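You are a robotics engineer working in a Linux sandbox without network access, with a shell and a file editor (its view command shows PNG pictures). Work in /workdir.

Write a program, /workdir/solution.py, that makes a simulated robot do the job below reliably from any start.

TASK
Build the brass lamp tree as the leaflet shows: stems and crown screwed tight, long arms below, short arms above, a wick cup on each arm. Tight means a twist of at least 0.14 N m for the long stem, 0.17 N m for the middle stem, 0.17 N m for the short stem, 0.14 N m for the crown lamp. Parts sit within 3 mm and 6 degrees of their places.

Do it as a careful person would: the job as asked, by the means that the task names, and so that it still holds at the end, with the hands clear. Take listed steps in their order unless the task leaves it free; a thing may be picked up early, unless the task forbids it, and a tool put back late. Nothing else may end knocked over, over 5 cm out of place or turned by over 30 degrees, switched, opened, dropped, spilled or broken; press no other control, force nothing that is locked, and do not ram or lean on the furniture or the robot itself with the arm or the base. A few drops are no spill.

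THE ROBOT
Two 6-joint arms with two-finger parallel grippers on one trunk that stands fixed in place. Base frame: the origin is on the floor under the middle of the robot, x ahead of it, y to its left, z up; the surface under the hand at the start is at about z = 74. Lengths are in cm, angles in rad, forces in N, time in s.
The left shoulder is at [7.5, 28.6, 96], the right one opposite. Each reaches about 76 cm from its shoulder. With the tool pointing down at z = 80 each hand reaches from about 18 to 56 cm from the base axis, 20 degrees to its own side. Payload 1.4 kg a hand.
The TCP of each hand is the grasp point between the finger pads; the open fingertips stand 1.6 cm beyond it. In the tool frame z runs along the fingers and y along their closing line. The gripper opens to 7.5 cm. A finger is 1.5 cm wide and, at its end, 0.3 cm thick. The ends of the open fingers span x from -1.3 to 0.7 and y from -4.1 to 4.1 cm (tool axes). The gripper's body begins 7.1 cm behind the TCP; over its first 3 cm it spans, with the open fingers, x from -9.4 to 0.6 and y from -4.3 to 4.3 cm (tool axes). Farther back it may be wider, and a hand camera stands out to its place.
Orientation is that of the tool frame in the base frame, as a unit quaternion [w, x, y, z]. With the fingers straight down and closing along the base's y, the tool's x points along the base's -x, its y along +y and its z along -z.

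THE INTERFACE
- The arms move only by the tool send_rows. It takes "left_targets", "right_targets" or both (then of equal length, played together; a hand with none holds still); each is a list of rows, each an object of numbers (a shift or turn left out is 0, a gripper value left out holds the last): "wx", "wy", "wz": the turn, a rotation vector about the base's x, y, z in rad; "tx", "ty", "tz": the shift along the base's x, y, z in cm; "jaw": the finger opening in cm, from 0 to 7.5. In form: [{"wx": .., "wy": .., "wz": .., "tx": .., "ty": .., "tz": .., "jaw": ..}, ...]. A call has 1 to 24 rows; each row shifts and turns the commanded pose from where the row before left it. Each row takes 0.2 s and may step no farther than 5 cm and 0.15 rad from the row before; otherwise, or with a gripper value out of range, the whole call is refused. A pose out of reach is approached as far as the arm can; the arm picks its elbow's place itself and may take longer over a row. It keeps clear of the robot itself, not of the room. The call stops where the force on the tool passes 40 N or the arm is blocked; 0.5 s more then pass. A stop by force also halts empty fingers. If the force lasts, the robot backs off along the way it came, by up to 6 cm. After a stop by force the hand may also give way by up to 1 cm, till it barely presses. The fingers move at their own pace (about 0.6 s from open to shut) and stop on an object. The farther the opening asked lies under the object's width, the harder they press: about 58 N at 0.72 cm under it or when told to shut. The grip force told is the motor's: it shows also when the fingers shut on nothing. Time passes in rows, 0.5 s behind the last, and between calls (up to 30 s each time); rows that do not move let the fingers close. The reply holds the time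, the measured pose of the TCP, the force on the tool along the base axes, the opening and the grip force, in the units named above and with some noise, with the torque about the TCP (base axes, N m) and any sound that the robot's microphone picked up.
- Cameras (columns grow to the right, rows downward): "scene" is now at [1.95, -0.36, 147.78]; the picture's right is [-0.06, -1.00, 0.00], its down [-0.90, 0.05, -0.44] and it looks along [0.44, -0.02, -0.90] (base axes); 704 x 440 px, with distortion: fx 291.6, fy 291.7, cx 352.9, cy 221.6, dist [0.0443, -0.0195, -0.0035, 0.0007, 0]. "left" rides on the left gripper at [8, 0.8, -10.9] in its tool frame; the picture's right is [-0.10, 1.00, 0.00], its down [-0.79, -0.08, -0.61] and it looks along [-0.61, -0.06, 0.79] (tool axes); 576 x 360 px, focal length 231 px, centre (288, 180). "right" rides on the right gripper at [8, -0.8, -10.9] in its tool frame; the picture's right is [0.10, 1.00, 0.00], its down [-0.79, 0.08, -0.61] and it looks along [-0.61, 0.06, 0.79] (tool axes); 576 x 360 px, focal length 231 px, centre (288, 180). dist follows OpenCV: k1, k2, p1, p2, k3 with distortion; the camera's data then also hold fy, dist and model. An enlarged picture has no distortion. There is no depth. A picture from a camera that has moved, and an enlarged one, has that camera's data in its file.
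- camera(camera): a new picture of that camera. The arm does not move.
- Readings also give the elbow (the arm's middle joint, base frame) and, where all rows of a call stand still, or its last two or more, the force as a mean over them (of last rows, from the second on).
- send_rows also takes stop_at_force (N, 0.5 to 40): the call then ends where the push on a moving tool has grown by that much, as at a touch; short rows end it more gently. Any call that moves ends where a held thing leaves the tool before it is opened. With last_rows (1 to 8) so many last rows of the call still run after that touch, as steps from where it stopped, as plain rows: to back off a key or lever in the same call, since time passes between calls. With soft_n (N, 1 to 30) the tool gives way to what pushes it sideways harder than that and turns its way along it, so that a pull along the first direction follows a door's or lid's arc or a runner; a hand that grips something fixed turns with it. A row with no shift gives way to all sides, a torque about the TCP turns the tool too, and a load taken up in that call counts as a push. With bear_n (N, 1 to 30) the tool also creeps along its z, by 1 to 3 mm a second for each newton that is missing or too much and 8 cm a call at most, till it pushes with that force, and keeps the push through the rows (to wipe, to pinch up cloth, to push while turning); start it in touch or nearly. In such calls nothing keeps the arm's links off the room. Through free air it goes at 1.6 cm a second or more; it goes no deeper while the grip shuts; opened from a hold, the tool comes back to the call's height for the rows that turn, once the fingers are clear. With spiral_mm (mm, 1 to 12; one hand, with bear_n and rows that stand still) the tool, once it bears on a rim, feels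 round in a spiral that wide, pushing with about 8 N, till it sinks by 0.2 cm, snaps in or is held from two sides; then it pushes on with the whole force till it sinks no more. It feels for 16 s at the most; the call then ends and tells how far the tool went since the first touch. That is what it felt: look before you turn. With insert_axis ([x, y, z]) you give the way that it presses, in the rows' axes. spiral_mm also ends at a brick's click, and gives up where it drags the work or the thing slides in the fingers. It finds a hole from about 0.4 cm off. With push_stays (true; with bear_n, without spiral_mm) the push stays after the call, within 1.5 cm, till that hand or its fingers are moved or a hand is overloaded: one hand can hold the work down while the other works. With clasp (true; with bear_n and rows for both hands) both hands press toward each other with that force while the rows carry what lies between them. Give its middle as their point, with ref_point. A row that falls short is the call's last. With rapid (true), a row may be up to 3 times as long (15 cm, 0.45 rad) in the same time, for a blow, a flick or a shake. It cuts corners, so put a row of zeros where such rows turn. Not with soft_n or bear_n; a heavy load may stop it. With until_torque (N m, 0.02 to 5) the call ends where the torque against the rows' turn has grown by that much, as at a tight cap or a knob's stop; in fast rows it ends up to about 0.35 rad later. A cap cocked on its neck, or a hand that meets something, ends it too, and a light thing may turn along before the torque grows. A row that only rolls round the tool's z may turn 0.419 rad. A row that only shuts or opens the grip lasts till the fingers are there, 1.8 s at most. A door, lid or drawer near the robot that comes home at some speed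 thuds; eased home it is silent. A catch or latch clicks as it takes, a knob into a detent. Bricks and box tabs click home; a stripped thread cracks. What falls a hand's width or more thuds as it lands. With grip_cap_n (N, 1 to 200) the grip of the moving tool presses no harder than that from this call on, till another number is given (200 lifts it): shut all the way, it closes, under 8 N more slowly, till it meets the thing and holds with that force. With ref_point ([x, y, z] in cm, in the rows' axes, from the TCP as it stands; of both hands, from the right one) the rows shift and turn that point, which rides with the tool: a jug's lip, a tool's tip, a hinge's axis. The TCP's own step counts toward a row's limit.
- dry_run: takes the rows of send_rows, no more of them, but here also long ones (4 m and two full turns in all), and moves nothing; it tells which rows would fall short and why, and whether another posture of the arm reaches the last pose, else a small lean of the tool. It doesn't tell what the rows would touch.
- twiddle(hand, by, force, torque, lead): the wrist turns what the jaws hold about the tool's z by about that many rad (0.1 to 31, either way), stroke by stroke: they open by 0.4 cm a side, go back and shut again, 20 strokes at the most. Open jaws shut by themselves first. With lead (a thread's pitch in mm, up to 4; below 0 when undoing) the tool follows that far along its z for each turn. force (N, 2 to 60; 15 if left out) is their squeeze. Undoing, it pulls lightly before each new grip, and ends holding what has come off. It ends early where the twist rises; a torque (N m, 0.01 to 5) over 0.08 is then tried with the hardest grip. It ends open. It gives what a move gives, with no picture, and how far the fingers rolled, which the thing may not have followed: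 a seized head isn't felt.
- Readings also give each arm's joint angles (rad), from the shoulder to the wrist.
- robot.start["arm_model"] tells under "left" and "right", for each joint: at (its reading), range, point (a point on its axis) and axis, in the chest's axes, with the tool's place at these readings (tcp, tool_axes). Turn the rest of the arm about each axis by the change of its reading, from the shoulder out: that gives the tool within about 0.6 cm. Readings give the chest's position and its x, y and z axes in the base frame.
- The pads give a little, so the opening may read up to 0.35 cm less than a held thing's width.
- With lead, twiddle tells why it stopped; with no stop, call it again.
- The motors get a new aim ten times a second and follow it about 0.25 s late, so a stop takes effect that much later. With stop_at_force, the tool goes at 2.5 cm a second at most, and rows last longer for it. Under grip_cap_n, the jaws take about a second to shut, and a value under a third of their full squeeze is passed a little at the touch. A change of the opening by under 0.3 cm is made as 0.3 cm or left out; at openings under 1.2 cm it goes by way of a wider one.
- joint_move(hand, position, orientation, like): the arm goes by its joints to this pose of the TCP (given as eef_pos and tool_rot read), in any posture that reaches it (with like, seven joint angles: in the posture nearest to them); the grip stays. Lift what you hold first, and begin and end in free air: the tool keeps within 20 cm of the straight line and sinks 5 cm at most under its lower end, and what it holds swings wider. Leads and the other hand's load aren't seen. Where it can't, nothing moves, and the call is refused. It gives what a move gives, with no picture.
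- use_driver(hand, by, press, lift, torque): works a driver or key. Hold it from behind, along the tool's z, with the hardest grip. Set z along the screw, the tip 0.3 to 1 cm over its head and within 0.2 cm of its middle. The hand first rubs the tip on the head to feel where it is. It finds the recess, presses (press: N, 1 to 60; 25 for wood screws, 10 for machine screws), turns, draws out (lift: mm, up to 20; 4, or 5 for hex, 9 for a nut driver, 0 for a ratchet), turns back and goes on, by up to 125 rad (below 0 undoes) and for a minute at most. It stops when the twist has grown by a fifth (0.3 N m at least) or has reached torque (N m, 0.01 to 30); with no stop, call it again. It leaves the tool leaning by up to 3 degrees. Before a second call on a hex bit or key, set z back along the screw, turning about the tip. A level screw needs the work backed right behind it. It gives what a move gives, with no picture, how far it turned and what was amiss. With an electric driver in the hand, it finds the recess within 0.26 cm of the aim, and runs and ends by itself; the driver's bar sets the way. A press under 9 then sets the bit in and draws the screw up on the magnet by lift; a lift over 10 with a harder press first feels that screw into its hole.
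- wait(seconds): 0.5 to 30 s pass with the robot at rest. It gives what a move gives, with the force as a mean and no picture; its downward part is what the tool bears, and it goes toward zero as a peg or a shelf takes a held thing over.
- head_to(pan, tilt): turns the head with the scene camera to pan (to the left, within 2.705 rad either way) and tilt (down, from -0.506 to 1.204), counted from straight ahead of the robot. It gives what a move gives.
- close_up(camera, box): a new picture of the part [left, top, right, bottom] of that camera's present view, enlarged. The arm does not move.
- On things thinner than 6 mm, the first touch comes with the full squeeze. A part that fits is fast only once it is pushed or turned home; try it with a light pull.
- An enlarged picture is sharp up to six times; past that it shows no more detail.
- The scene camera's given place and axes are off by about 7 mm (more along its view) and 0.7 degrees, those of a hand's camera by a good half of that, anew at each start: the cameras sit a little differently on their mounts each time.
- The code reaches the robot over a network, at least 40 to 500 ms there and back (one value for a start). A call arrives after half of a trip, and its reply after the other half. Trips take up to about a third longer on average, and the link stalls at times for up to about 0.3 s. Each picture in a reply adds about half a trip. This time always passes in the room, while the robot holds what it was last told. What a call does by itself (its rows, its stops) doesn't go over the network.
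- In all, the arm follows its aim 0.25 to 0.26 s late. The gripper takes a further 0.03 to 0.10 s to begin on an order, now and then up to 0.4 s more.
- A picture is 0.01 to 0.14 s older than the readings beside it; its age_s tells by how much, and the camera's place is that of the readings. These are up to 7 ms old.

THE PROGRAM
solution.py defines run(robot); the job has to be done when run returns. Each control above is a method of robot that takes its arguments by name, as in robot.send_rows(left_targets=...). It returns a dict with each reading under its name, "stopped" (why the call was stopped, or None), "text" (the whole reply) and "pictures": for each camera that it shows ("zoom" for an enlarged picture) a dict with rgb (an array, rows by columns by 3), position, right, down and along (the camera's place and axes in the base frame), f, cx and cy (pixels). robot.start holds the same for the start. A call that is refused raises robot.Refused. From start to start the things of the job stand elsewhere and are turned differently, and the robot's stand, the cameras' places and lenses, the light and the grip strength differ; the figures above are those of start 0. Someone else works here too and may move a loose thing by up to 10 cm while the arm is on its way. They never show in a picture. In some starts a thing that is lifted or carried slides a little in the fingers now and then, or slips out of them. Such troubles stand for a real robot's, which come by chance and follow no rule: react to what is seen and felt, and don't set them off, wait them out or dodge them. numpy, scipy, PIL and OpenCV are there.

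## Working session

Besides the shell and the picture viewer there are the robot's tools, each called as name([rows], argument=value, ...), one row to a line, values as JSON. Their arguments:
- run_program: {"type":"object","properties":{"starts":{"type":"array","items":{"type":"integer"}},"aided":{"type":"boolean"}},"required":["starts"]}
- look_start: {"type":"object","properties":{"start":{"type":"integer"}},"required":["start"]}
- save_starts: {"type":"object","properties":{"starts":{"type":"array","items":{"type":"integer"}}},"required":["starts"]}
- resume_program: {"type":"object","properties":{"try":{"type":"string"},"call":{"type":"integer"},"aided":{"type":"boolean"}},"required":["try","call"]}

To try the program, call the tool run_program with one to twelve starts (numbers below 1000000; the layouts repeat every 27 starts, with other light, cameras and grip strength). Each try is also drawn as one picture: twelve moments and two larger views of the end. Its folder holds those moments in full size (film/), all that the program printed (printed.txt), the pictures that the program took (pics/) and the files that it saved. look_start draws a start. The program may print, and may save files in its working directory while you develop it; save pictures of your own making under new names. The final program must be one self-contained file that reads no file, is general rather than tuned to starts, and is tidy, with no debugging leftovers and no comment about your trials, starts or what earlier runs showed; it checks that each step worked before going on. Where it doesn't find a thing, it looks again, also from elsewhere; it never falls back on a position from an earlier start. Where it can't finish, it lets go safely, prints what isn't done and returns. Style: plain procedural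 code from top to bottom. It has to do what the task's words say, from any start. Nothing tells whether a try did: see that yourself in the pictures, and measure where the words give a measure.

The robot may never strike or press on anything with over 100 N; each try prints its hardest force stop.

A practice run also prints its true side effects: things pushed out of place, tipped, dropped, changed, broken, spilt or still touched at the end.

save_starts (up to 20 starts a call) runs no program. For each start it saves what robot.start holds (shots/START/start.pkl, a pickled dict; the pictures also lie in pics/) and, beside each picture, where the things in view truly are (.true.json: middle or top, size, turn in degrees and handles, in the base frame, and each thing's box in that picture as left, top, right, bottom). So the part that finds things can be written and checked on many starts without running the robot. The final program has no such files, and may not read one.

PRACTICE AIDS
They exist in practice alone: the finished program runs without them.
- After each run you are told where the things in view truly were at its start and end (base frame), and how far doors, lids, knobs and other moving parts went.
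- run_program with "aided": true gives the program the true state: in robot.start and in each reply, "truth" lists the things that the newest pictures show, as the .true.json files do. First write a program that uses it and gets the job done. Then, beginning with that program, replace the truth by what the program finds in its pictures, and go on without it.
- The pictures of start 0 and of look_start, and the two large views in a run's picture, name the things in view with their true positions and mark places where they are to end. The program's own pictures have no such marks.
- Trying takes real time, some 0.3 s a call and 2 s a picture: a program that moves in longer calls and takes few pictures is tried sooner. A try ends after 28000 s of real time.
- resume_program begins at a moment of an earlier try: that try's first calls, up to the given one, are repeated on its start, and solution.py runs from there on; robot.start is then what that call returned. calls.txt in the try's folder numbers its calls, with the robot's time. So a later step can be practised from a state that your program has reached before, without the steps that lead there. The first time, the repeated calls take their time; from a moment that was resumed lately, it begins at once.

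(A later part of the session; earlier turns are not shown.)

```bash
cd /workdir && cat src/50_find.py src/60_motion.py
```

```text
# ---------------------------------------------------------------- finding things in a picture of the table

def stitched(pictures):
    """One picture from enlarged ones that were all taken from the same place."""
    f = pictures[0]["f"]
    spans = [(np.array([[0, 0], p["rgb"].shape[1::-1]]) - [p["cx"], p["cy"]]) * f / p["f"] for p in pictures]
    corner = np.floor(np.min(spans, (0, 1)))
    rgb = np.zeros((*np.ceil(np.max(spans, (0, 1)) - corner).astype(int)[::-1], 3), np.uint8)
    for p, span in zip(pictures, spans):
        (left, top), (right, bottom) = (span - corner + [[2], [-1]]).astype(int)
        grid = np.dstack(np.meshgrid(np.arange(left, right), np.arange(top, bottom))) + corner + 0.5
        where = grid * p["f"] / f + [p["cx"] - 0.5, p["cy"] - 0.5]
        rgb[top:bottom, left:right] = cv2.remap(p["rgb"], where.astype(np.float32), None, cv2.INTER_CUBIC)
    return {"rgb": rgb, "f": f, "cx": -corner[0], "cy": -corner[1]}


def on_level(view, pixels, height):
    """Where the lines of sight through pixels meet a level plane."""
    camera = placed(view["camera"])
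    rays = np.insert((np.asarray(pixels, float) - view["centre"]) / view["f"], 2, 1, -1) @ camera[:3, :3].T
    return camera[:3, 3] + rays * (height - camera[2, 3]) / np.minimum(rays[..., 2:], -0.02)


def shrunk(view, factor):
    rgb = cv2.resize(view["rgb"], None, fx=1 / factor, fy=1 / factor, interpolation=cv2.INTER_AREA)
    return dict(view, rgb=rgb, f=view["f"] / factor, centre=(view["centre"] + 0.5) / factor - 0.5, levels={})


def materials(rgb):
    """Masks of what looks like brass, wood, the green table and paper."""
    rgb = rgb.astype(np.float32)
    red, green, blue = rgb[..., 0], rgb[..., 1], rgb[..., 2]
    yellow = yellowness(rgb)
    brass = (yellow + np.maximum(green - 185, 0) / 150 + 0.2 * (green > 0.95 * red) > 0.54) & (yellow > 0.2)
    brass |= (red > 243) & (green > 238)
    wood = ~brass & (yellow > 0.17) & (red > green) & (green > 45)
    cloth = ~brass & (green > 1.1 * red) & (green > blue)
    paper = (blue > 150) & (abs(yellow) < 0.17)
    return [mask.astype(np.uint8) for mask in (brass, wood, cloth, paper)]


def blobs(mask, least):
    """The pixels (column, row) of each patch of at least so many, the largest first."""
    _, labels, stats, _ = cv2.connectedComponentsWithStats(mask)
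    order = [k for k in np.argsort(-stats[:, 4]) if k and stats[k, 4] >= least]
    return [np.argwhere(labels[y:y + h, x:x + w].T == k) + [x, y] for k in order for x, y, w, h in [stats[k, :4]]]


def opened(mask, size):
    return cv2.morphologyEx(mask, cv2.MORPH_OPEN, np.ones((size, size), np.uint8))


def floor_under(points, boards):
    """The height of the table or of a board under each point."""
    floor = np.full(points.shape[:-1], TABLE)
    for board in boards:
        x, y, _ = np.moveaxis(apply(inverse(board["T"]), points), -1, 0)
        half_x, half_y, top = board["shape"]["box"][1]
        height = np.where((x > half_x - RAIL + 0.1) & (board["kind"] == "rack"), top, BOARD)
        floor = np.where((abs(x) < half_x - 0.1) & (abs(y) < half_y - 0.1), TABLE + height, floor)
    return floor


def settle(view, thing, boards):
    """Slides a thing along the line of sight until it rests on the table or a board."""
    sight = placed(view["camera"])[:3, 3] - middle(thing)
    points = apply(thing["T"], skin(thing["shape"]))
    lifts = (TABLE - points[:, 2].min() + np.arange(0, 3.3, 0.05))[:, None] * sight / sight[2]
    tried = points + lifts[:, None]
    clear = np.mean(tried[..., 2] < floor_under(tried, boards) - 0.06, 1) < 0.01
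    thing["T"] = moved(thing["T"], lifts[np.argmax(clear)])


def near_board(point, boards, reach):
    return any(shape_distance(b["shape"], apply(inverse(b["T"]), point)) < reach for b in boards)


def find_boards(view, small, wood):
    boards = []
    for pixels in blobs(opened(wood, 5), 1500)[:4]:
        (x, y), size, angle = cv2.minAreaRect(on_level(small, pixels[::3], TABLE + 1.2)[:, :2].astype(np.float32))
        kind = "rack" if max(size) > 22 else "peg board"
        if 11 < max(size) < 36 and min(size) > 3.5 and all(b["kind"] != kind for b in boards):
            yaw = wrap(np.radians(angle) + (np.pi / 2 if size[0] > size[1] else 0), np.pi)
            tries = []
            for extra in (-0.04, 0, 0.04, np.pi):
                board = make_thing(kind, shift(x, y, TABLE) @ turn(2, yaw + extra))
                board["T"] = moved(board["T"], likely_shifts(view, [board], [], 3.0)[0])
                settle(view, board, [])
                shares, _, _ = fit([(view, board)], [belief(board, [1, 1, 0.001], [1e-4, 1e-4, 0.1])],
                                   spreads=(0.3, 0.2, 0.1, 0.06))
                tries.append((shares[0], board))
            share, board = max(tries, key=lambda t: t[0])
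            boards += [board] * bool(share > 0.3)
    return boards


def attitudes(kind, leaning):
    """Rests and rotations in which to look for a kind: lying on the table, or propped up anyhow."""
    rests = RESTS[kind]
    if leaning and "arm" in kind:
        rests = [(roll, pitch) for roll in (0, 30, -30, 60, -60, 90, -90, 120, -120) for pitch in (-18, 2, 22)]
    elif leaning:
        rests = [(0, pitch) for pitch in ((55, 70, 82, 95, 108, 122) if "stem" in kind else (12, 28, 50, 85))]
    found = []
    for rest, (roll, pitch) in enumerate(np.radians(rests)):
        yaws = [0] if pitch == 0 and "arm" not in kind else np.arange(24) * np.pi / 12
        found += [(rest, turn(2, yaw) @ turn(1, pitch) @ turn(0, roll)) for yaw in yaws]
    return found


def best_cover(small, evidence, pixels, kind, R):
    """How well a kind, turned by R, can cover the patch of those pixels, and the thing that does so."""
    shape, centre = SHAPES[kind], on_level(small, pixels.mean(0), TABLE + 1.2)
    scale = small["f"] / project(small, centre)[1]
    half = int(shape["radius"] * scale * 1.2) + 2
    corner = np.round(pixels.mean(0)).astype(int) - half
    thing = make_thing(kind, moved(R, centre - apply(R, shape["middle"])))
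    stamp = paint(np.zeros((2 * half, 2 * half), np.uint8), small, thing, 1, corner)
    x, y, w, h = cv2.boundingRect(stamp)
    start = np.minimum(pixels.min(0), pixels.max(0) - [w, h]) - 4
    size = np.maximum(pixels.max(0), pixels.min(0) + [w, h]) + 5 - start
    window = cv2.getRectSubPix(evidence, size.tolist(), (start + (size - 1) / 2).tolist())
    scores = cv2.matchTemplate(window, stamp[y:y + h, x:x + w].astype(np.float32), cv2.TM_CCORR)
    _, score, _, best = cv2.minMaxLoc(scores)
    slide = placed(small["camera"])[:3, :2] @ (start + best - corner - [x, y]) / scale
    return score / len(pixels), dict(thing, T=moved(thing["T"], slide))


def silhouette_guesses(small, evidence, pixels, kinds, leaning):
    """A few different things whose silhouettes cover the patch well."""
    soft, rough, hopeless = cv2.GaussianBlur(evidence, (0, 0), 1.0), [], set()
    for kind in kinds:
        for rest, R in attitudes(kind, leaning):
            if kind not in hopeless:
                score = best_cover(small, soft, pixels, kind, R)[0]
                rough.append((score, (kind, rest), R))
                hopeless |= {kind} if score < -3.5 else set()
    rough = sorted(rough, key=lambda g: -g[0])[:150]
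    varied = [g for k, g in enumerate(rough) if sum(better[1] == g[1] for better in rough[:k]) < 2][:14]
    guesses = [max((best_cover(small, evidence, pixels, kind, turn(2, yaw) @ R) for yaw in (-0.09, 0, 0.09)),
                   key=lambda g: g[0]) for _, (kind, _), R in varied]
    guesses.sort(key=lambda g: oddness(g[1]) - g[0])
    return [thing for score, thing in guesses[:6] if score > guesses[0][0] - 0.2]


def oddness(thing):
    """A small handicap for a thing that has fallen over."""
    return 0.07 * (thing["T"][2, 2] < 0.9 and "arm" not in thing["kind"] and "stem" not in thing["kind"])


def overlap(small, evidence, thing, pixels):
    """1 where a thing's silhouette is just the patch of those pixels, less where either stands out."""
    corner = np.round(project(small, middle(thing))[0]).astype(int) - 110
    stamp = paint(np.zeros((221, 221), np.uint8), small, thing, 1, corner)
    window = cv2.getRectSubPix(evidence, (221, 221), (corner + 110.0).tolist())
    local = np.clip(pixels - corner, 0, 220)
    covered = cv2.dilate(stamp, None)[local[:, 1], local[:, 0]].sum()
    bare = -np.minimum(window, 0)[cv2.erode(stamp, None) > 0].sum()
    return covered / len(pixels), bare / max(stamp.sum(), 1)


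def turn_to_slots(views, hub, others):
    """Turns a hub about its axis until its slots lie on the dark places of its face."""
    angles = np.arange(120) * np.pi / 60
    period = 120 // SLOTS[hub["kind"]]
    darkness = np.zeros(120)
    for view in views:
        eye = placed(view["camera"])[:3, 3]
        face = HUB_HEIGHT * (apply(inverse(placed(hub)), eye)[2] > 0)
        ring = apply(placed(hub) @ turn(2, angles), [(SLOT_RADIUS + d, 0, face) for d in (-0.2, 0, 0.2)])
        pixels = project(view, ring)[0]
        covered = hidden_from(eye, ring.reshape(-1, 3), [o for o in others if o is not hub]).reshape(120, 3)
        seen = in_picture(view, pixels) & ~covered
        if seen.sum() > 30:
            red = colours_at(view, pixels, 1)[..., 0]
            darkness += np.sum(seen * np.clip(0.55 - red / (np.percentile(red[seen], 70) + 1), -0.15, 0.3), 1)
    folded = darkness.reshape(-1, period).sum(0)
    best = np.argmax(sum(np.roll(folded, k) * (5 - abs(k)) for k in range(-4, 5)))
    hub["T"] = hub["T"] @ turn(2, wrap(angles[best], angles[period]))


def identify(view, small, evidence, pixels, kinds, boards, others):
    """The thing that a patch of brass shows, or None."""
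    best = (0, {"quality": 0})
    by_board = near_board(on_level(small, pixels.mean(0), TABLE + 1.2), boards, 5)
    for leaning in (False, True)[:1 + by_board]:
        for thing in silhouette_guesses(small, evidence, pixels, kinds, leaning):
            settle(view, thing, boards)
            tilt = 0.25 if leaning else 0.02 if "arm" in thing["kind"] or thing["T"][2, 2] < 0.9 else 0.002
            for spreads in ((0.25, 0.15, 0.1), (0.07, 0.04)):
                if "hub" in thing["kind"]:
                    turn_to_slots([view], thing, others)
                shares, _, _ = fit([(view, thing)], [belief(thing, [1, 1, tilt * 4], [tilt, tilt, 0.3])], others, spreads)
                settle(view, thing, boards)
            covered, bare = overlap(small, evidence, thing, pixels)
            thing["quality"] = 0.6 * shares[0] + 0.4 * covered - 2 * bare - 0.02 * leaning - oddness(thing)
            best = max(best, (thing["quality"] + 0.5 * covered, thing), key=lambda b: b[0])
        if best[1]["quality"] > 0.84:
            break
    return best[1] if best[1]["quality"] > 0.52 else None


def brass_evidence(small, region, boards):
    """1 where the view shows a part, -1 where it shows none, about 0 where the rail could hide one."""
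    brass, wood, _, _ = materials(small["rgb"])
    wooden, rail = np.zeros_like(brass), np.zeros_like(brass)
    for board in boards:
        paint(wooden, small, board, 1)
        if board["kind"] == "rack":
            paint(rail, small, dict(board, shape=RAIL_SHAPE), 1)
    pale = wood & cv2.dilate(brass, None, iterations=4) | (small["rgb"][..., 0] > 200) & region
    brass |= pale & (1 - cv2.dilate(wooden, None, iterations=2))
    _, labels, stats, _ = cv2.connectedComponentsWithStats(1 - brass, connectivity=4)
    return np.where(brass | (stats[labels, 4] < 110), 1, np.where(rail, -0.15, -1)).astype(np.float32)


def find_parts(view, small, region, kinds, boards, known):
    """Things of those kinds in a region of the small view, apart from the known frames."""
    evidence = brass_evidence(small, region, boards)
    found, covers, given_up = [], list(known), np.zeros_like(region)
    for _ in range(45):
        if covers:
            taken = np.zeros_like(region)
            for frame in covers:
                paint(taken, small, frame, 1)
            evidence[cv2.dilate(taken, None, iterations=2) > 0] = 0
        patches = blobs(((evidence > 0) & (region > 0) & (given_up == 0)).astype(np.uint8), 45)
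        if not patches:
            break
        thing = identify(view, small, evidence, patches[0], kinds, boards, boards + known + found)
        covers = [thing] if thing else []
        found += covers
        if not thing:
            given_up[patches[0][:, 1], patches[0][:, 0]] = 1
    return found


def find_table(small, cloth, paper):
    """The table's outline in the room, the ends of the leaflet's lower edge, and the free top's mask."""
    green = 1 - opened(1 - opened(cloth, 7), 25)
    outline = cv2.convexHull(blobs(green, 1)[0].astype(np.int32))
    region = cv2.erode(cv2.fillPoly(np.zeros_like(cloth), [outline], 1), None, iterations=3)
    leaflet = None
    for pixels in blobs(opened(paper, 3) & region, 1500)[:1]:
        sheet = cv2.convexHull(pixels.astype(np.int32))
        cv2.fillPoly(region, [sheet], 0)
        corners = on_level(small, cv2.approxPolyDP(sheet, 4, True)[:, 0], TABLE)
        sides = np.stack([corners, np.roll(corners, -1, 0)], 1)
        leaflet = min(sides, key=lambda s: s[:, 0].mean() - 2 * min(abs(s[0, 1] - s[1, 1]), 20))
    return on_level(small, outline[:, 0], TABLE)[:, :2].astype(np.float32), leaflet, region


# ---------------------------------------------------------------- moving the arms
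# An arm's errors are the offsets of its joints' readings, the shift and turn of its shoulder, and how much
# each joint sags. Besides, friction leaves each joint short of its aim by bias + way * friction, which is
# added to the aims and learnt anew from every move.

USUAL_ERRORS = np.r_[0, 0, 0, 0, 0, -0.01, 0, 0, -0.1, 0, -0.013, 0, 0, 2.2e-4, 0.4e-4, 5.4e-4, 8e-4, 0]
ERROR_SPREADS = np.r_[0.007, 0.004, 0.005, 0.04, 0.03, 0.04, 1.4, 1, 0.3, 0.004, 0.005, 0.015, np.full(6, 1e-4)]
FRICTION = np.array([0.0075, 0.0045, 0.005, 0.017, 0.014, 0.0135])
FRICTION_BY_LEVER = np.array([0, 5.2e-4, 5.5e-4, 2e-4, 6e-4, 0])
USUAL_BIAS = np.array([0, -0.003, -0.0035, -0.001, 0, 0.003])
STIFFNESS = np.array([7000, 7000, 7000, 950, 900, 1000])
JOINT_SCATTER = np.array([0.002, 0.0025, 0.003, 0.002, 0.0015, 0.002])
PARKED = {side: np.array([1.5 * sign, 0, 1.55, 1.3, 0, 0]) for side, sign in SIDE.items()}


def check(worked, trouble):
    """A step that fails raises RuntimeError; the robot then looks again and plans anew."""
    if not worked:
        raise RuntimeError(trouble)


def read_joints(reply, side):
    """Joint angles, made finer with the tool pose that is read beside them."""
    j, s = reply[side + "_joint angles"], SIDE[side]
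    q = np.array([-s * j[0], j[1], j[3], j[4], s * (j[5] - np.pi / 2), -s * j[6]])
    T = pose(Rotation.from_quat(np.roll(reply[side + "_tool_rot"], -1)).as_matrix(), reply[side + "_eef_pos"])
    weights = np.repeat([0.06, 0.6], 3)
    J = jacobian(SHOULDERS[side], q) * weights[:, None]
    return q + np.linalg.solve(J.T @ J + np.eye(6), J.T @ (weights * difference(T, forward(SHOULDERS[side], q))))


def jacobian_at(base, q, point):
    """How the joints move and turn a point of the tool."""
    J = jacobian(base, q)
    J[:3] += np.cross(J[3:].T, forward(base, q)[:3, :3] @ point).T
    return J


def sag_levers(q):
    return -jacobian_at(np.eye(4), q, (-4, 0, -9))[2]


def make_hand(robot, side):
    """A hand is the frame of its tool, with all that is known of its arm."""
    hand = {"robot": robot, "side": side, "parent": None, "held": None, "errors": USUAL_ERRORS.copy(),
            "bias": np.zeros(6), "friction": np.zeros(6), "reply": robot.start,
            "aim": forward(SHOULDERS[side], read_joints(robot.start, side))}
    hand["camera"] = {"T": camera_mount(side), "parent": hand, "name": side, "lens": robot.start["pictures"][side]}
    reset_base(hand)
    return hand


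def reset_base(hand):
    """Drops the correction that pictures gave for the place where the hand was."""
    hand["base"] = nudged(SHOULDERS[hand["side"]], hand["errors"][6:12])
    take_readings(hand, hand["reply"])


def take_readings(hand, reply):
    read = read_joints(reply, hand["side"])
    offset = hand["errors"][:6] + hand["errors"][12:] * sag_levers(read)
    hand.update(q=read + offset, offset=offset, jaw=reply[hand["side"] + "_gripper_width"], reply=reply)
    hand["T"] = forward(hand["base"], hand["q"])
    arm = carry_balls(inverse(hand["T"]), arm_balls(hand["base"], hand["q"]))
    hand["shape"] = ball_shape(np.vstack([gripper_balls(hand["jaw"]), arm]))


def learn_errors(hand, sightings):
    """Fits the arm's errors to sightings: joint readings, the tool's true pose and its covariance."""
    for _ in range(5):
        errors = hand["errors"]
        base = nudged(SHOULDERS[hand["side"]], errors[6:12])
        hessian = np.diag(ERROR_SPREADS ** -2)
        gradient = hessian @ (USUAL_ERRORS - errors)
        for read, T, covariance in sightings:
            q = read + errors[:6] + errors[12:] * sag_levers(read)
            J, by_base = jacobian(base, q), np.eye(6)
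            by_base[:3, 3:] = np.cross(np.eye(3), T[:3, 3] - base[:3, 3]).T
            A = np.hstack([J, by_base, J * sag_levers(read)])
            miss = difference(T, forward(base, q))
            weight = np.linalg.inv(2 * covariance + np.diag(np.repeat([0.07, 0.003], 3) ** 2))
            weight /= np.sqrt(1 + miss @ weight @ miss / 12)
            hessian, gradient = hessian + A.T @ weight @ A, gradient + A.T @ weight @ miss
        hand["errors"] = errors + np.linalg.solve(hessian, gradient)
    reset_base(hand)


def joint_room(hand, q):
    """How far the nearest joint is from the end of its range."""
    return np.minimum(q - hand["offset"] - LOWEST, HIGHEST + hand["offset"] - q).min(-1)


def send(hand, steps, **options):
    """Sends the tool's aim through poses, and the jaws to openings. Tells why it was stopped, if it was."""
    for first in range(0, len(steps), 24):
        rows = []
        for step in steps[first:first + 24]:
            if np.ndim(step):
                rows.append(dict(zip(("tx", "ty", "tz", "wx", "wy", "wz"), difference(step, hand["aim"]).tolist())))
                hand["aim"] = step
            else:
                rows.append({"jaw": float(step)})
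        take_readings(hand, hand["robot"].send_rows(**{hand["side"] + "_targets": rows}, **options))
        if hand["reply"]["stopped"]:
            hand["aim"] = forward(SHOULDERS[hand["side"]], hand["q"] - hand["offset"])
            return hand["reply"]["stopped"]
    return None


def aims_through(hand, corners, pace=1.0):
    """Aims of the tool, a row apart, that take the joints' aims along straight lines through these corners."""
    base, aims = SHOULDERS[hand["side"]], []
    corners = np.clip([joints_for(base, hand["aim"]), *(corners - hand["offset"])], LOWEST - [0, 0, 0.05, 0, 0, 0], HIGHEST)
    for a, b in zip(corners, corners[1:]):
        J = jacobian(base, np.linspace(a, b, 9))
        count = int(max(norm(J[:, :3] @ (b - a)).max() / 4.6, norm(J[:, 3:] @ (b - a)).max() / 0.14) / pace) + 1
        aims += list(forward(base, np.linspace(a, b, count + 1)[1:]))
    return aims


def droop(hand, q, carrying=True):
    """How far the aims must lie from the joints to bear the arm and its load."""
    weight = WEIGHTS[hand["held"]["kind"]] * carrying if hand["held"] else 0
    return USUAL_BIAS + hand["bias"] + weight * jacobian(hand["base"], q)[2] / STIFFNESS


def follow(hand, path, pace=1.0, free=True, carrying=True, before=(), after=(), may_stop=False, **options):
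    """Moves the joints through a path, making up for their friction; free says that the tool touches nothing."""
    corners, here, way = [], hand["q"], np.full(6, np.nan)
    for q in path:
        last_way, way = way, np.sign(q - here) * (abs(q - here) > 0.0005)
        lag = droop(hand, q, carrying) + way * (FRICTION + FRICTION_BY_LEVER * abs(sag_levers(q)) + hand["friction"])
        if np.any(way != last_way):
            corners.append(here + lag)
        corners.append(q + lag)
        last, here = here, q
    aims = aims_through(hand, corners, pace)
    stopped = send(hand, [*before, *aims, *after] + aims[-1:] * (1 + (abs(here - last).max() > 0.05)), rapid=pace > 1, **options)
    check(may_stop or not stopped, "the " + hand["side"] + " arm was stopped: " + str(stopped))
    if free:
        surprise = np.clip(here - hand["q"], -0.03, 0.03) * abs(way) * 0.8
        surprise += 0.003 * way * (way * (hand["q"] - last) < np.minimum(0.0015, 0.4 * abs(here - last)))
        friction = np.clip(hand["friction"] + 0.3 * surprise * way, -0.006, 0.012)
        hand["bias"] = np.clip(hand["bias"] + surprise - way * (friction - hand["friction"]), -0.06, 0.06)
        hand["friction"] = friction


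def glide(hand, goal, pace=0.3, **options):
    """Takes the tool straight to a pose."""
    step = difference(goal, hand["T"])
    count = int(max(norm(step[:3]) / 2, norm(step[3:]) / 0.13)) + 1
    follow(hand, [joints_for(hand["base"], nudged(hand["T"], step * (k + 1) / count)) for k in range(count)], pace, **options)


def set_jaws(hand, jaw, **options):
    """Aims the joints at where they stand, so that the arm neither presses nor springs, and moves the jaws."""
    aims = aims_through(hand, [hand["q"] + droop(hand, hand["q"], False)])
    send(hand, [*aims, aims[-1], jaw], **options)


def home_in(hand, goal, point=(0, 0, 0), within=(0.08, 0.08, 0.12), turned_within=0.012):
    """Brings the tool to a pose, most exactly at that point of it, by the joints that do it best."""
    weights = 1 / np.r_[within, np.full(3, turned_within)]
    choices = (np.arange(1, 64)[:, None] >> np.arange(6)) % 2
    for _ in range(7):
        miss = weights * difference(goal @ shift(*point), hand["T"] @ shift(*point))
        if norm(miss[:3]) < 1 and norm(miss[3:]) < 2:
            break
        J = weights[:, None] * jacobian_at(hand["base"], hand["q"], point)
        steps = np.linalg.pinv(J * choices[:, None], 1e-3) @ miss
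        cost = norm(steps @ J.T - miss) ** 2 + choices @ (0.3 * (norm(J.T) * JOINT_SCATTER) ** 2 + 0.02)
        follow(hand, [hand["q"] + np.clip(steps[np.argmin(cost)], -0.2, 0.2)])
```

```bash
cd /workdir && cat src/65_look.py
```

```text
# ---------------------------------------------------------------- looking
# The world holds the robot, its hands, the scene camera, the boards, the loose things and the tree.

# How far a thing may lie from where it is believed to be: the spreads of its shift and of its turn.
GRIP_PLAY = (0.2, 0.05, 0.2), (0.03, 0.1, 0.03)
TABLE_PLAY = (0.3, 0.3, 0.08), (0.03, 0.03, 0.1)
FOOT_PLAY = (0.1, 0.1, 0.01), (1e-4, 1e-4, 0.01)
SEAT_PLAY = {"four-slot hub": (0.01, (0.001, 0.001, 0.05)), "three-slot hub": (0.01, (0.001, 0.001, 0.05)),
             "long arm": (0.02, 0.015), "short arm": (0.02, 0.015)}


def frames_in(world):
    hands = list(world["hands"].values())
    return world["boards"] + world["loose"] + world["tree"] + hands + [h["held"] for h in hands if h["held"]]


def pixels_in(camera, points):
    """Where points of the room lie in a camera's whole picture."""
    lens = camera["lens"]
    local = apply(inverse(placed(camera)), points)
    flat = local[..., :2] / np.maximum(local[..., 2:], 0.1)
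    square = np.minimum(norm(flat)[..., None] ** 2, 2)
    k1, k2 = lens["dist"][:2] if lens.get("dist") is not None else (0, 0)
    return lens["f"] * flat * (1 + k1 * square + k2 * square ** 2) + [lens["cx"], lens["cy"]]


def picture_size(camera):
    return np.array(camera["lens"]["rgb"].shape[1::-1])


def picture_in(world, reply, camera, name):
    if camera["name"] in SIDE:
        take_readings(world["hands"][camera["name"]], reply)
    return reply["pictures"][name]


def enlarged(world, camera, corner, size):
    corner = np.clip(corner, 0, picture_size(camera) - size)
    reply = world["robot"].close_up(camera=camera["name"], box=np.r_[corner, corner + size].tolist())
    return picture_in(world, reply, camera, "zoom")


def view_of(world, camera, points, border=0.6):
    """An enlarged view that holds these points of the room, with a border in cm."""
    whole = picture_size(camera)
    pixels = np.clip(pixels_in(camera, points), 0, whole)
    spare = border * camera["lens"]["f"] / norm(points - placed(camera)[:3, 3]).min()
    size = whole * np.clip(np.max((np.ptp(pixels, axis=0) + 2 * spare) / whole), 1 / 6, 1)
    return make_view(enlarged(world, camera, (pixels.min(0) + pixels.max(0) - size) / 2, size), camera)


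def whole_view(world, camera):
    return make_view(picture_in(world, world["robot"].camera(camera=camera["name"]), camera, camera["name"]), camera)


def overview(world):
    """One fine view of the whole table from the scene camera."""
    camera = world["scene"]
    pixels = pixels_in(camera, np.array([(x, y, TABLE) for x in (17, 86) for y in (-66, 57)]))
    pixels, size = np.clip(pixels, 0, picture_size(camera)), picture_size(camera) / 4.4
    columns, lines = (np.linspace(low, high - side, int((high - low - side) / (0.88 * side)) + 2)
                      for low, high, side in zip(pixels.min(0), pixels.max(0), size))
    return make_view(stitched([enlarged(world, camera, (u, v), size) for v in lines for u in columns]), camera)


def points_of(frame):
    return apply(placed(frame), skin(frame["shape"]))


def match(shares, counts):
    """The share of all fitted contours that met an edge."""
    return shares @ counts / max(counts.sum(), 1)


def missing_kinds(world):
    present = [frame.get("kind") for frame in frames_in(world)]
    return [kind for kind, count in KIT.items() if present.count(kind) < count]


def take_in(world, found):
    """Adds found things to the loose ones, the surest first, as far as the kit lacks them."""
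    for thing in sorted(found, key=lambda t: -t["quality"]):
        if thing["kind"] in missing_kinds(world):
            world["loose"].append(thing)


def leaflet_frame(edge):
    """A slab that leans back from the leaflet's lower edge."""
    along = (edge[1] - edge[0]) * np.sign(edge[1, 1] - edge[0, 1])
    half = norm(along) / 2 + 0.5
    return {"T": shift(*edge.mean(0)) @ turn(2, np.arctan2(-along[0], along[1])),
            "shape": make_shape([plate([(0, 0), (20, 0), (20, 30), (12, 30)], -half, half, 5)])}


def first_survey(world):
    """Finds the table, the leaflet, the boards and the parts. Returns the view that showed them."""
    view = overview(world)
    small = shrunk(view, view["f"] / 640)
    _, wood, cloth, paper = materials(small["rgb"])
    region = find_table(small, cloth, paper)[2]
    world["boards"] = find_boards(view, small, wood & region)
    take_in(world, find_parts(view, small, region, list(KIT), world["boards"], []))
    return view


def note_table(world, view):
    small = shrunk(view, view["f"] / 640)
    world["table"], edge, _ = find_table(small, *materials(small["rgb"])[2:])
    world["fixtures"] = [] if edge is None else [leaflet_frame(edge)]


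def sighting(world, hand):
    """The tool's true pose as its camera sees it among the things on the table, with the pairs that show it."""
    view = whole_view(world, dict(hand["camera"]))
    tool = view["camera"]["parent"] = {"T": hand["T"], "shape": hand["shape"], "read": hand["q"] - hand["offset"]}
    eye = placed(view["camera"])
    seen = [f for f in world["boards"] + world["loose"]
            if in_picture(view, project(view, middle(f))[0]) and norm(middle(f) - eye[:3, 3]) < 50]
    if len(seen) < 3:
        return None
    tool["pairs"], tries = [(view, frame) for frame in seen], []
    depth = np.median([project(view, middle(frame))[1] for frame in seen])
    for roll in (0, -0.07, 0.07):
        rolled = eye @ turn(2, roll)
        tool["T"] = rolled @ inverse(hand["camera"]["T"])
        slide = likely_shifts(view, seen, [tool], 0.16 * depth, 1)[0]
        aimed = pose(swing(rolled[:3, 2] * depth + 0.7 * slide, rolled[:3, 2]) @ rolled[:3, :3], rolled[:3, 3])
        tool["T"] = aimed @ inverse(hand["camera"]["T"])
        shares, counts, covariance = fit(tool["pairs"], [belief(tool, 1, 0.05)], [tool], (0.9, 0.5, 0.3, 0.15, 0.06))
        tries.append((match(shares, counts), tool["T"], covariance))
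        if tries[-1][0] > 0.66:
            break
    share, tool["T"], tool["covariance"] = max(tries, key=lambda t: t[0])
    return tool if share > 0.52 else None


def adjust_all(world, view, tools):
    """Fits the scene camera, the things and the tools' poses to all their views together."""
    things = world["boards"] + world["loose"]
    beliefs = [belief(world["scene"], 0.5, 0.01)] + [belief(tool, 1, 0.05) for tool in tools]
    for thing in things:
        lifted = thing["kind"] in KIT and near_board(middle(thing), world["boards"], 4)
        tilt = 0.05 if lifted else 0.02 if thing["T"][2, 2] < 0.999 else 0.001
        beliefs.append(belief(thing, [2, 2, 0.3 if lifted else 0.01 + tilt], [tilt, tilt, 0.1]))
    pairs = [(view, thing) for thing in things] + [pair for tool in tools for pair in tool["pairs"]]
    fit(pairs, beliefs, things, (0.15, 0.08, 0.04))


def find_mount(world, hand):
    """Measures how a hand's camera sits, from the outlines of the open fingers."""
    camera, fingers = hand["camera"], {"T": np.eye(4), "parent": hand, "shape": finger_outlines()}
    views = [whole_view(world, camera), make_view(enlarged(world, camera, (178, 110), np.array([220, 138])), camera)]
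    given, tries = belief(camera, 0.4, 0.005), []
    for slide in likely_shifts(views[1], [fingers], [], 1.0):
        for depth in (-0.6, 0, 0.6):
            camera["T"] = moved(given[1], -slide @ hand["T"][:3, :3]) @ shift(0, 0, depth)
            shares, _, _ = fit([(view, fingers) for view in views], [given], spreads=(0.2, 0.15, 0.1, 0.05, 0.03))
            tries.append((shares.mean(), camera["T"]))
    share, best = max(tries, key=lambda t: t[0])
    camera["T"] = best if share > 0.7 else given[1]
    return share > 0.7


def refit(view, frames, free, shift_sigma, turn_sigma, others, reach=1.0):
    """Fits one free frame so that the frames lie on a view's edges, searching farther if need be."""
    pairs, given = [(view, frame) for frame in frames], belief(free, shift_sigma, turn_sigma)
    sense = -1 if any(free is link for link in lineage(view["camera"])) else 1
    axes = np.eye(3) if free.get("parent") is None else placed(free["parent"])[:3, :3]
    best = (0, given[1])
    for slide in likely_shifts(view, frames, others, reach) + [np.zeros(3)]:
        free["T"] = moved(given[1], sense * slide @ axes)
        shares, counts, _ = fit(pairs, [given], others, (0.15, 0.08, 0.04, 0.025))
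        best = max(best, (match(shares, counts) * (counts.sum() > 25), free["T"]), key=lambda b: b[0])
        if best[0] > 0.68:
            break
    free["T"] = best[1] if best[0] > 0.35 else given[1]
    return best[0]


def refit_thing(view, hand, thing, play, others):
    """Fits a thing to a view; one in the hand may have turned between the fingers."""
    given, best = thing["T"], (0, thing["T"])
    turns = [(1, 0)] + [(axis, sense * angle) for angle in (0.2, 0.45) for axis in (1, 0, 2) for sense in (1, -1)]
    for axis, angle in turns if thing is hand["held"] else turns[:1]:
        thing["T"] = shift(0, 0, 1) @ turn(axis, angle) @ shift(0, 0, -1) @ given
        share = refit(view, [thing], thing, *play, others) - 0.1 * abs(angle)
        best = max(best, (share, thing["T"]), key=lambda b: b[0])
        if best[0] > 0.66:
            break
    thing["T"] = best[1] if best[0] > 0.4 else given
    return best[0]


def look_at(world, hand, thing):
    """Whether the hand's camera shows a thing about where it is believed to be; notes just where."""
    view = view_of(world, hand["camera"], points_of(thing), 1.0)
    return refit_thing(view, hand, thing, GRIP_PLAY if thing is hand["held"] else TABLE_PLAY, frames_in(world)) > 0.48


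def watch(world, hand, thing, play, part):
    """Measures from all three cameras how a thing lies to the seat of a part. Tells whether it was seen."""
    others, support = frames_in(world), part["parent"]
    seat = (placed(support) @ part["seat"])[:3, 3]
    points = np.vstack([points_of(thing), seat + 3 * np.eye(3), seat - 3 * np.eye(3)])
    near = [p for p in without(world["tree"], thing) if norm(middle(p) - seat) < p["shape"]["radius"] + 5]
    views = [view_of(world, hand["camera"], points)]
    beliefs = [belief(hand, 0.15, 0.003), belief(world["tree"][0], *FOOT_PLAY)]
    refit(views[0], near, hand, 0.2, 0.003, others, 0.8)
    refit_thing(views[0], hand, thing, play, others)
    beliefs += [belief(thing, *play)] + [belief(link, *SEAT_PLAY[link["kind"]]) for link in lineage(support) if link["kind"] in SEAT_PLAY]
    for camera in (world["scene"], world["hands"][OTHER[hand["side"]]]["camera"]):
        pixel = pixels_in(camera, seat)
        if np.all((pixel > 10) & (pixel < picture_size(camera) - 10)):
            view = view_of(world, dict(camera, T=placed(camera), parent=None), points)
            given = belief(view["camera"], 0.2, 0.002)
            if refit(view, near + [thing], view["camera"], 0.2, 0.002, others, 0.8) > 0.45:
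                views.append(view)
                beliefs.append(given)
    before = inverse(placed(support)) @ placed(thing)  # DEV
    shares, counts, _ = fit([(view, frame) for view in views for frame in near + [thing]], beliefs, others, (0.15, 0.08, 0.04, 0.025))
    say('  watch', len(views), '%.2f' % match(shares, counts), shares[len(near)::len(near) + 1].round(2), counts[len(near)::len(near) + 1], (10 * difference(inverse(placed(support)) @ placed(thing), before)[:3]).round(1))  # DEV
    for view in views: snap(view, near + [thing], others, 'w')  # DEV
    hand["base"] = hand["T"] @ inverse(forward(np.eye(4), hand["q"]))
    return match(shares[len(near)::len(near) + 1], counts[len(near)::len(near) + 1]) > 0.48
```

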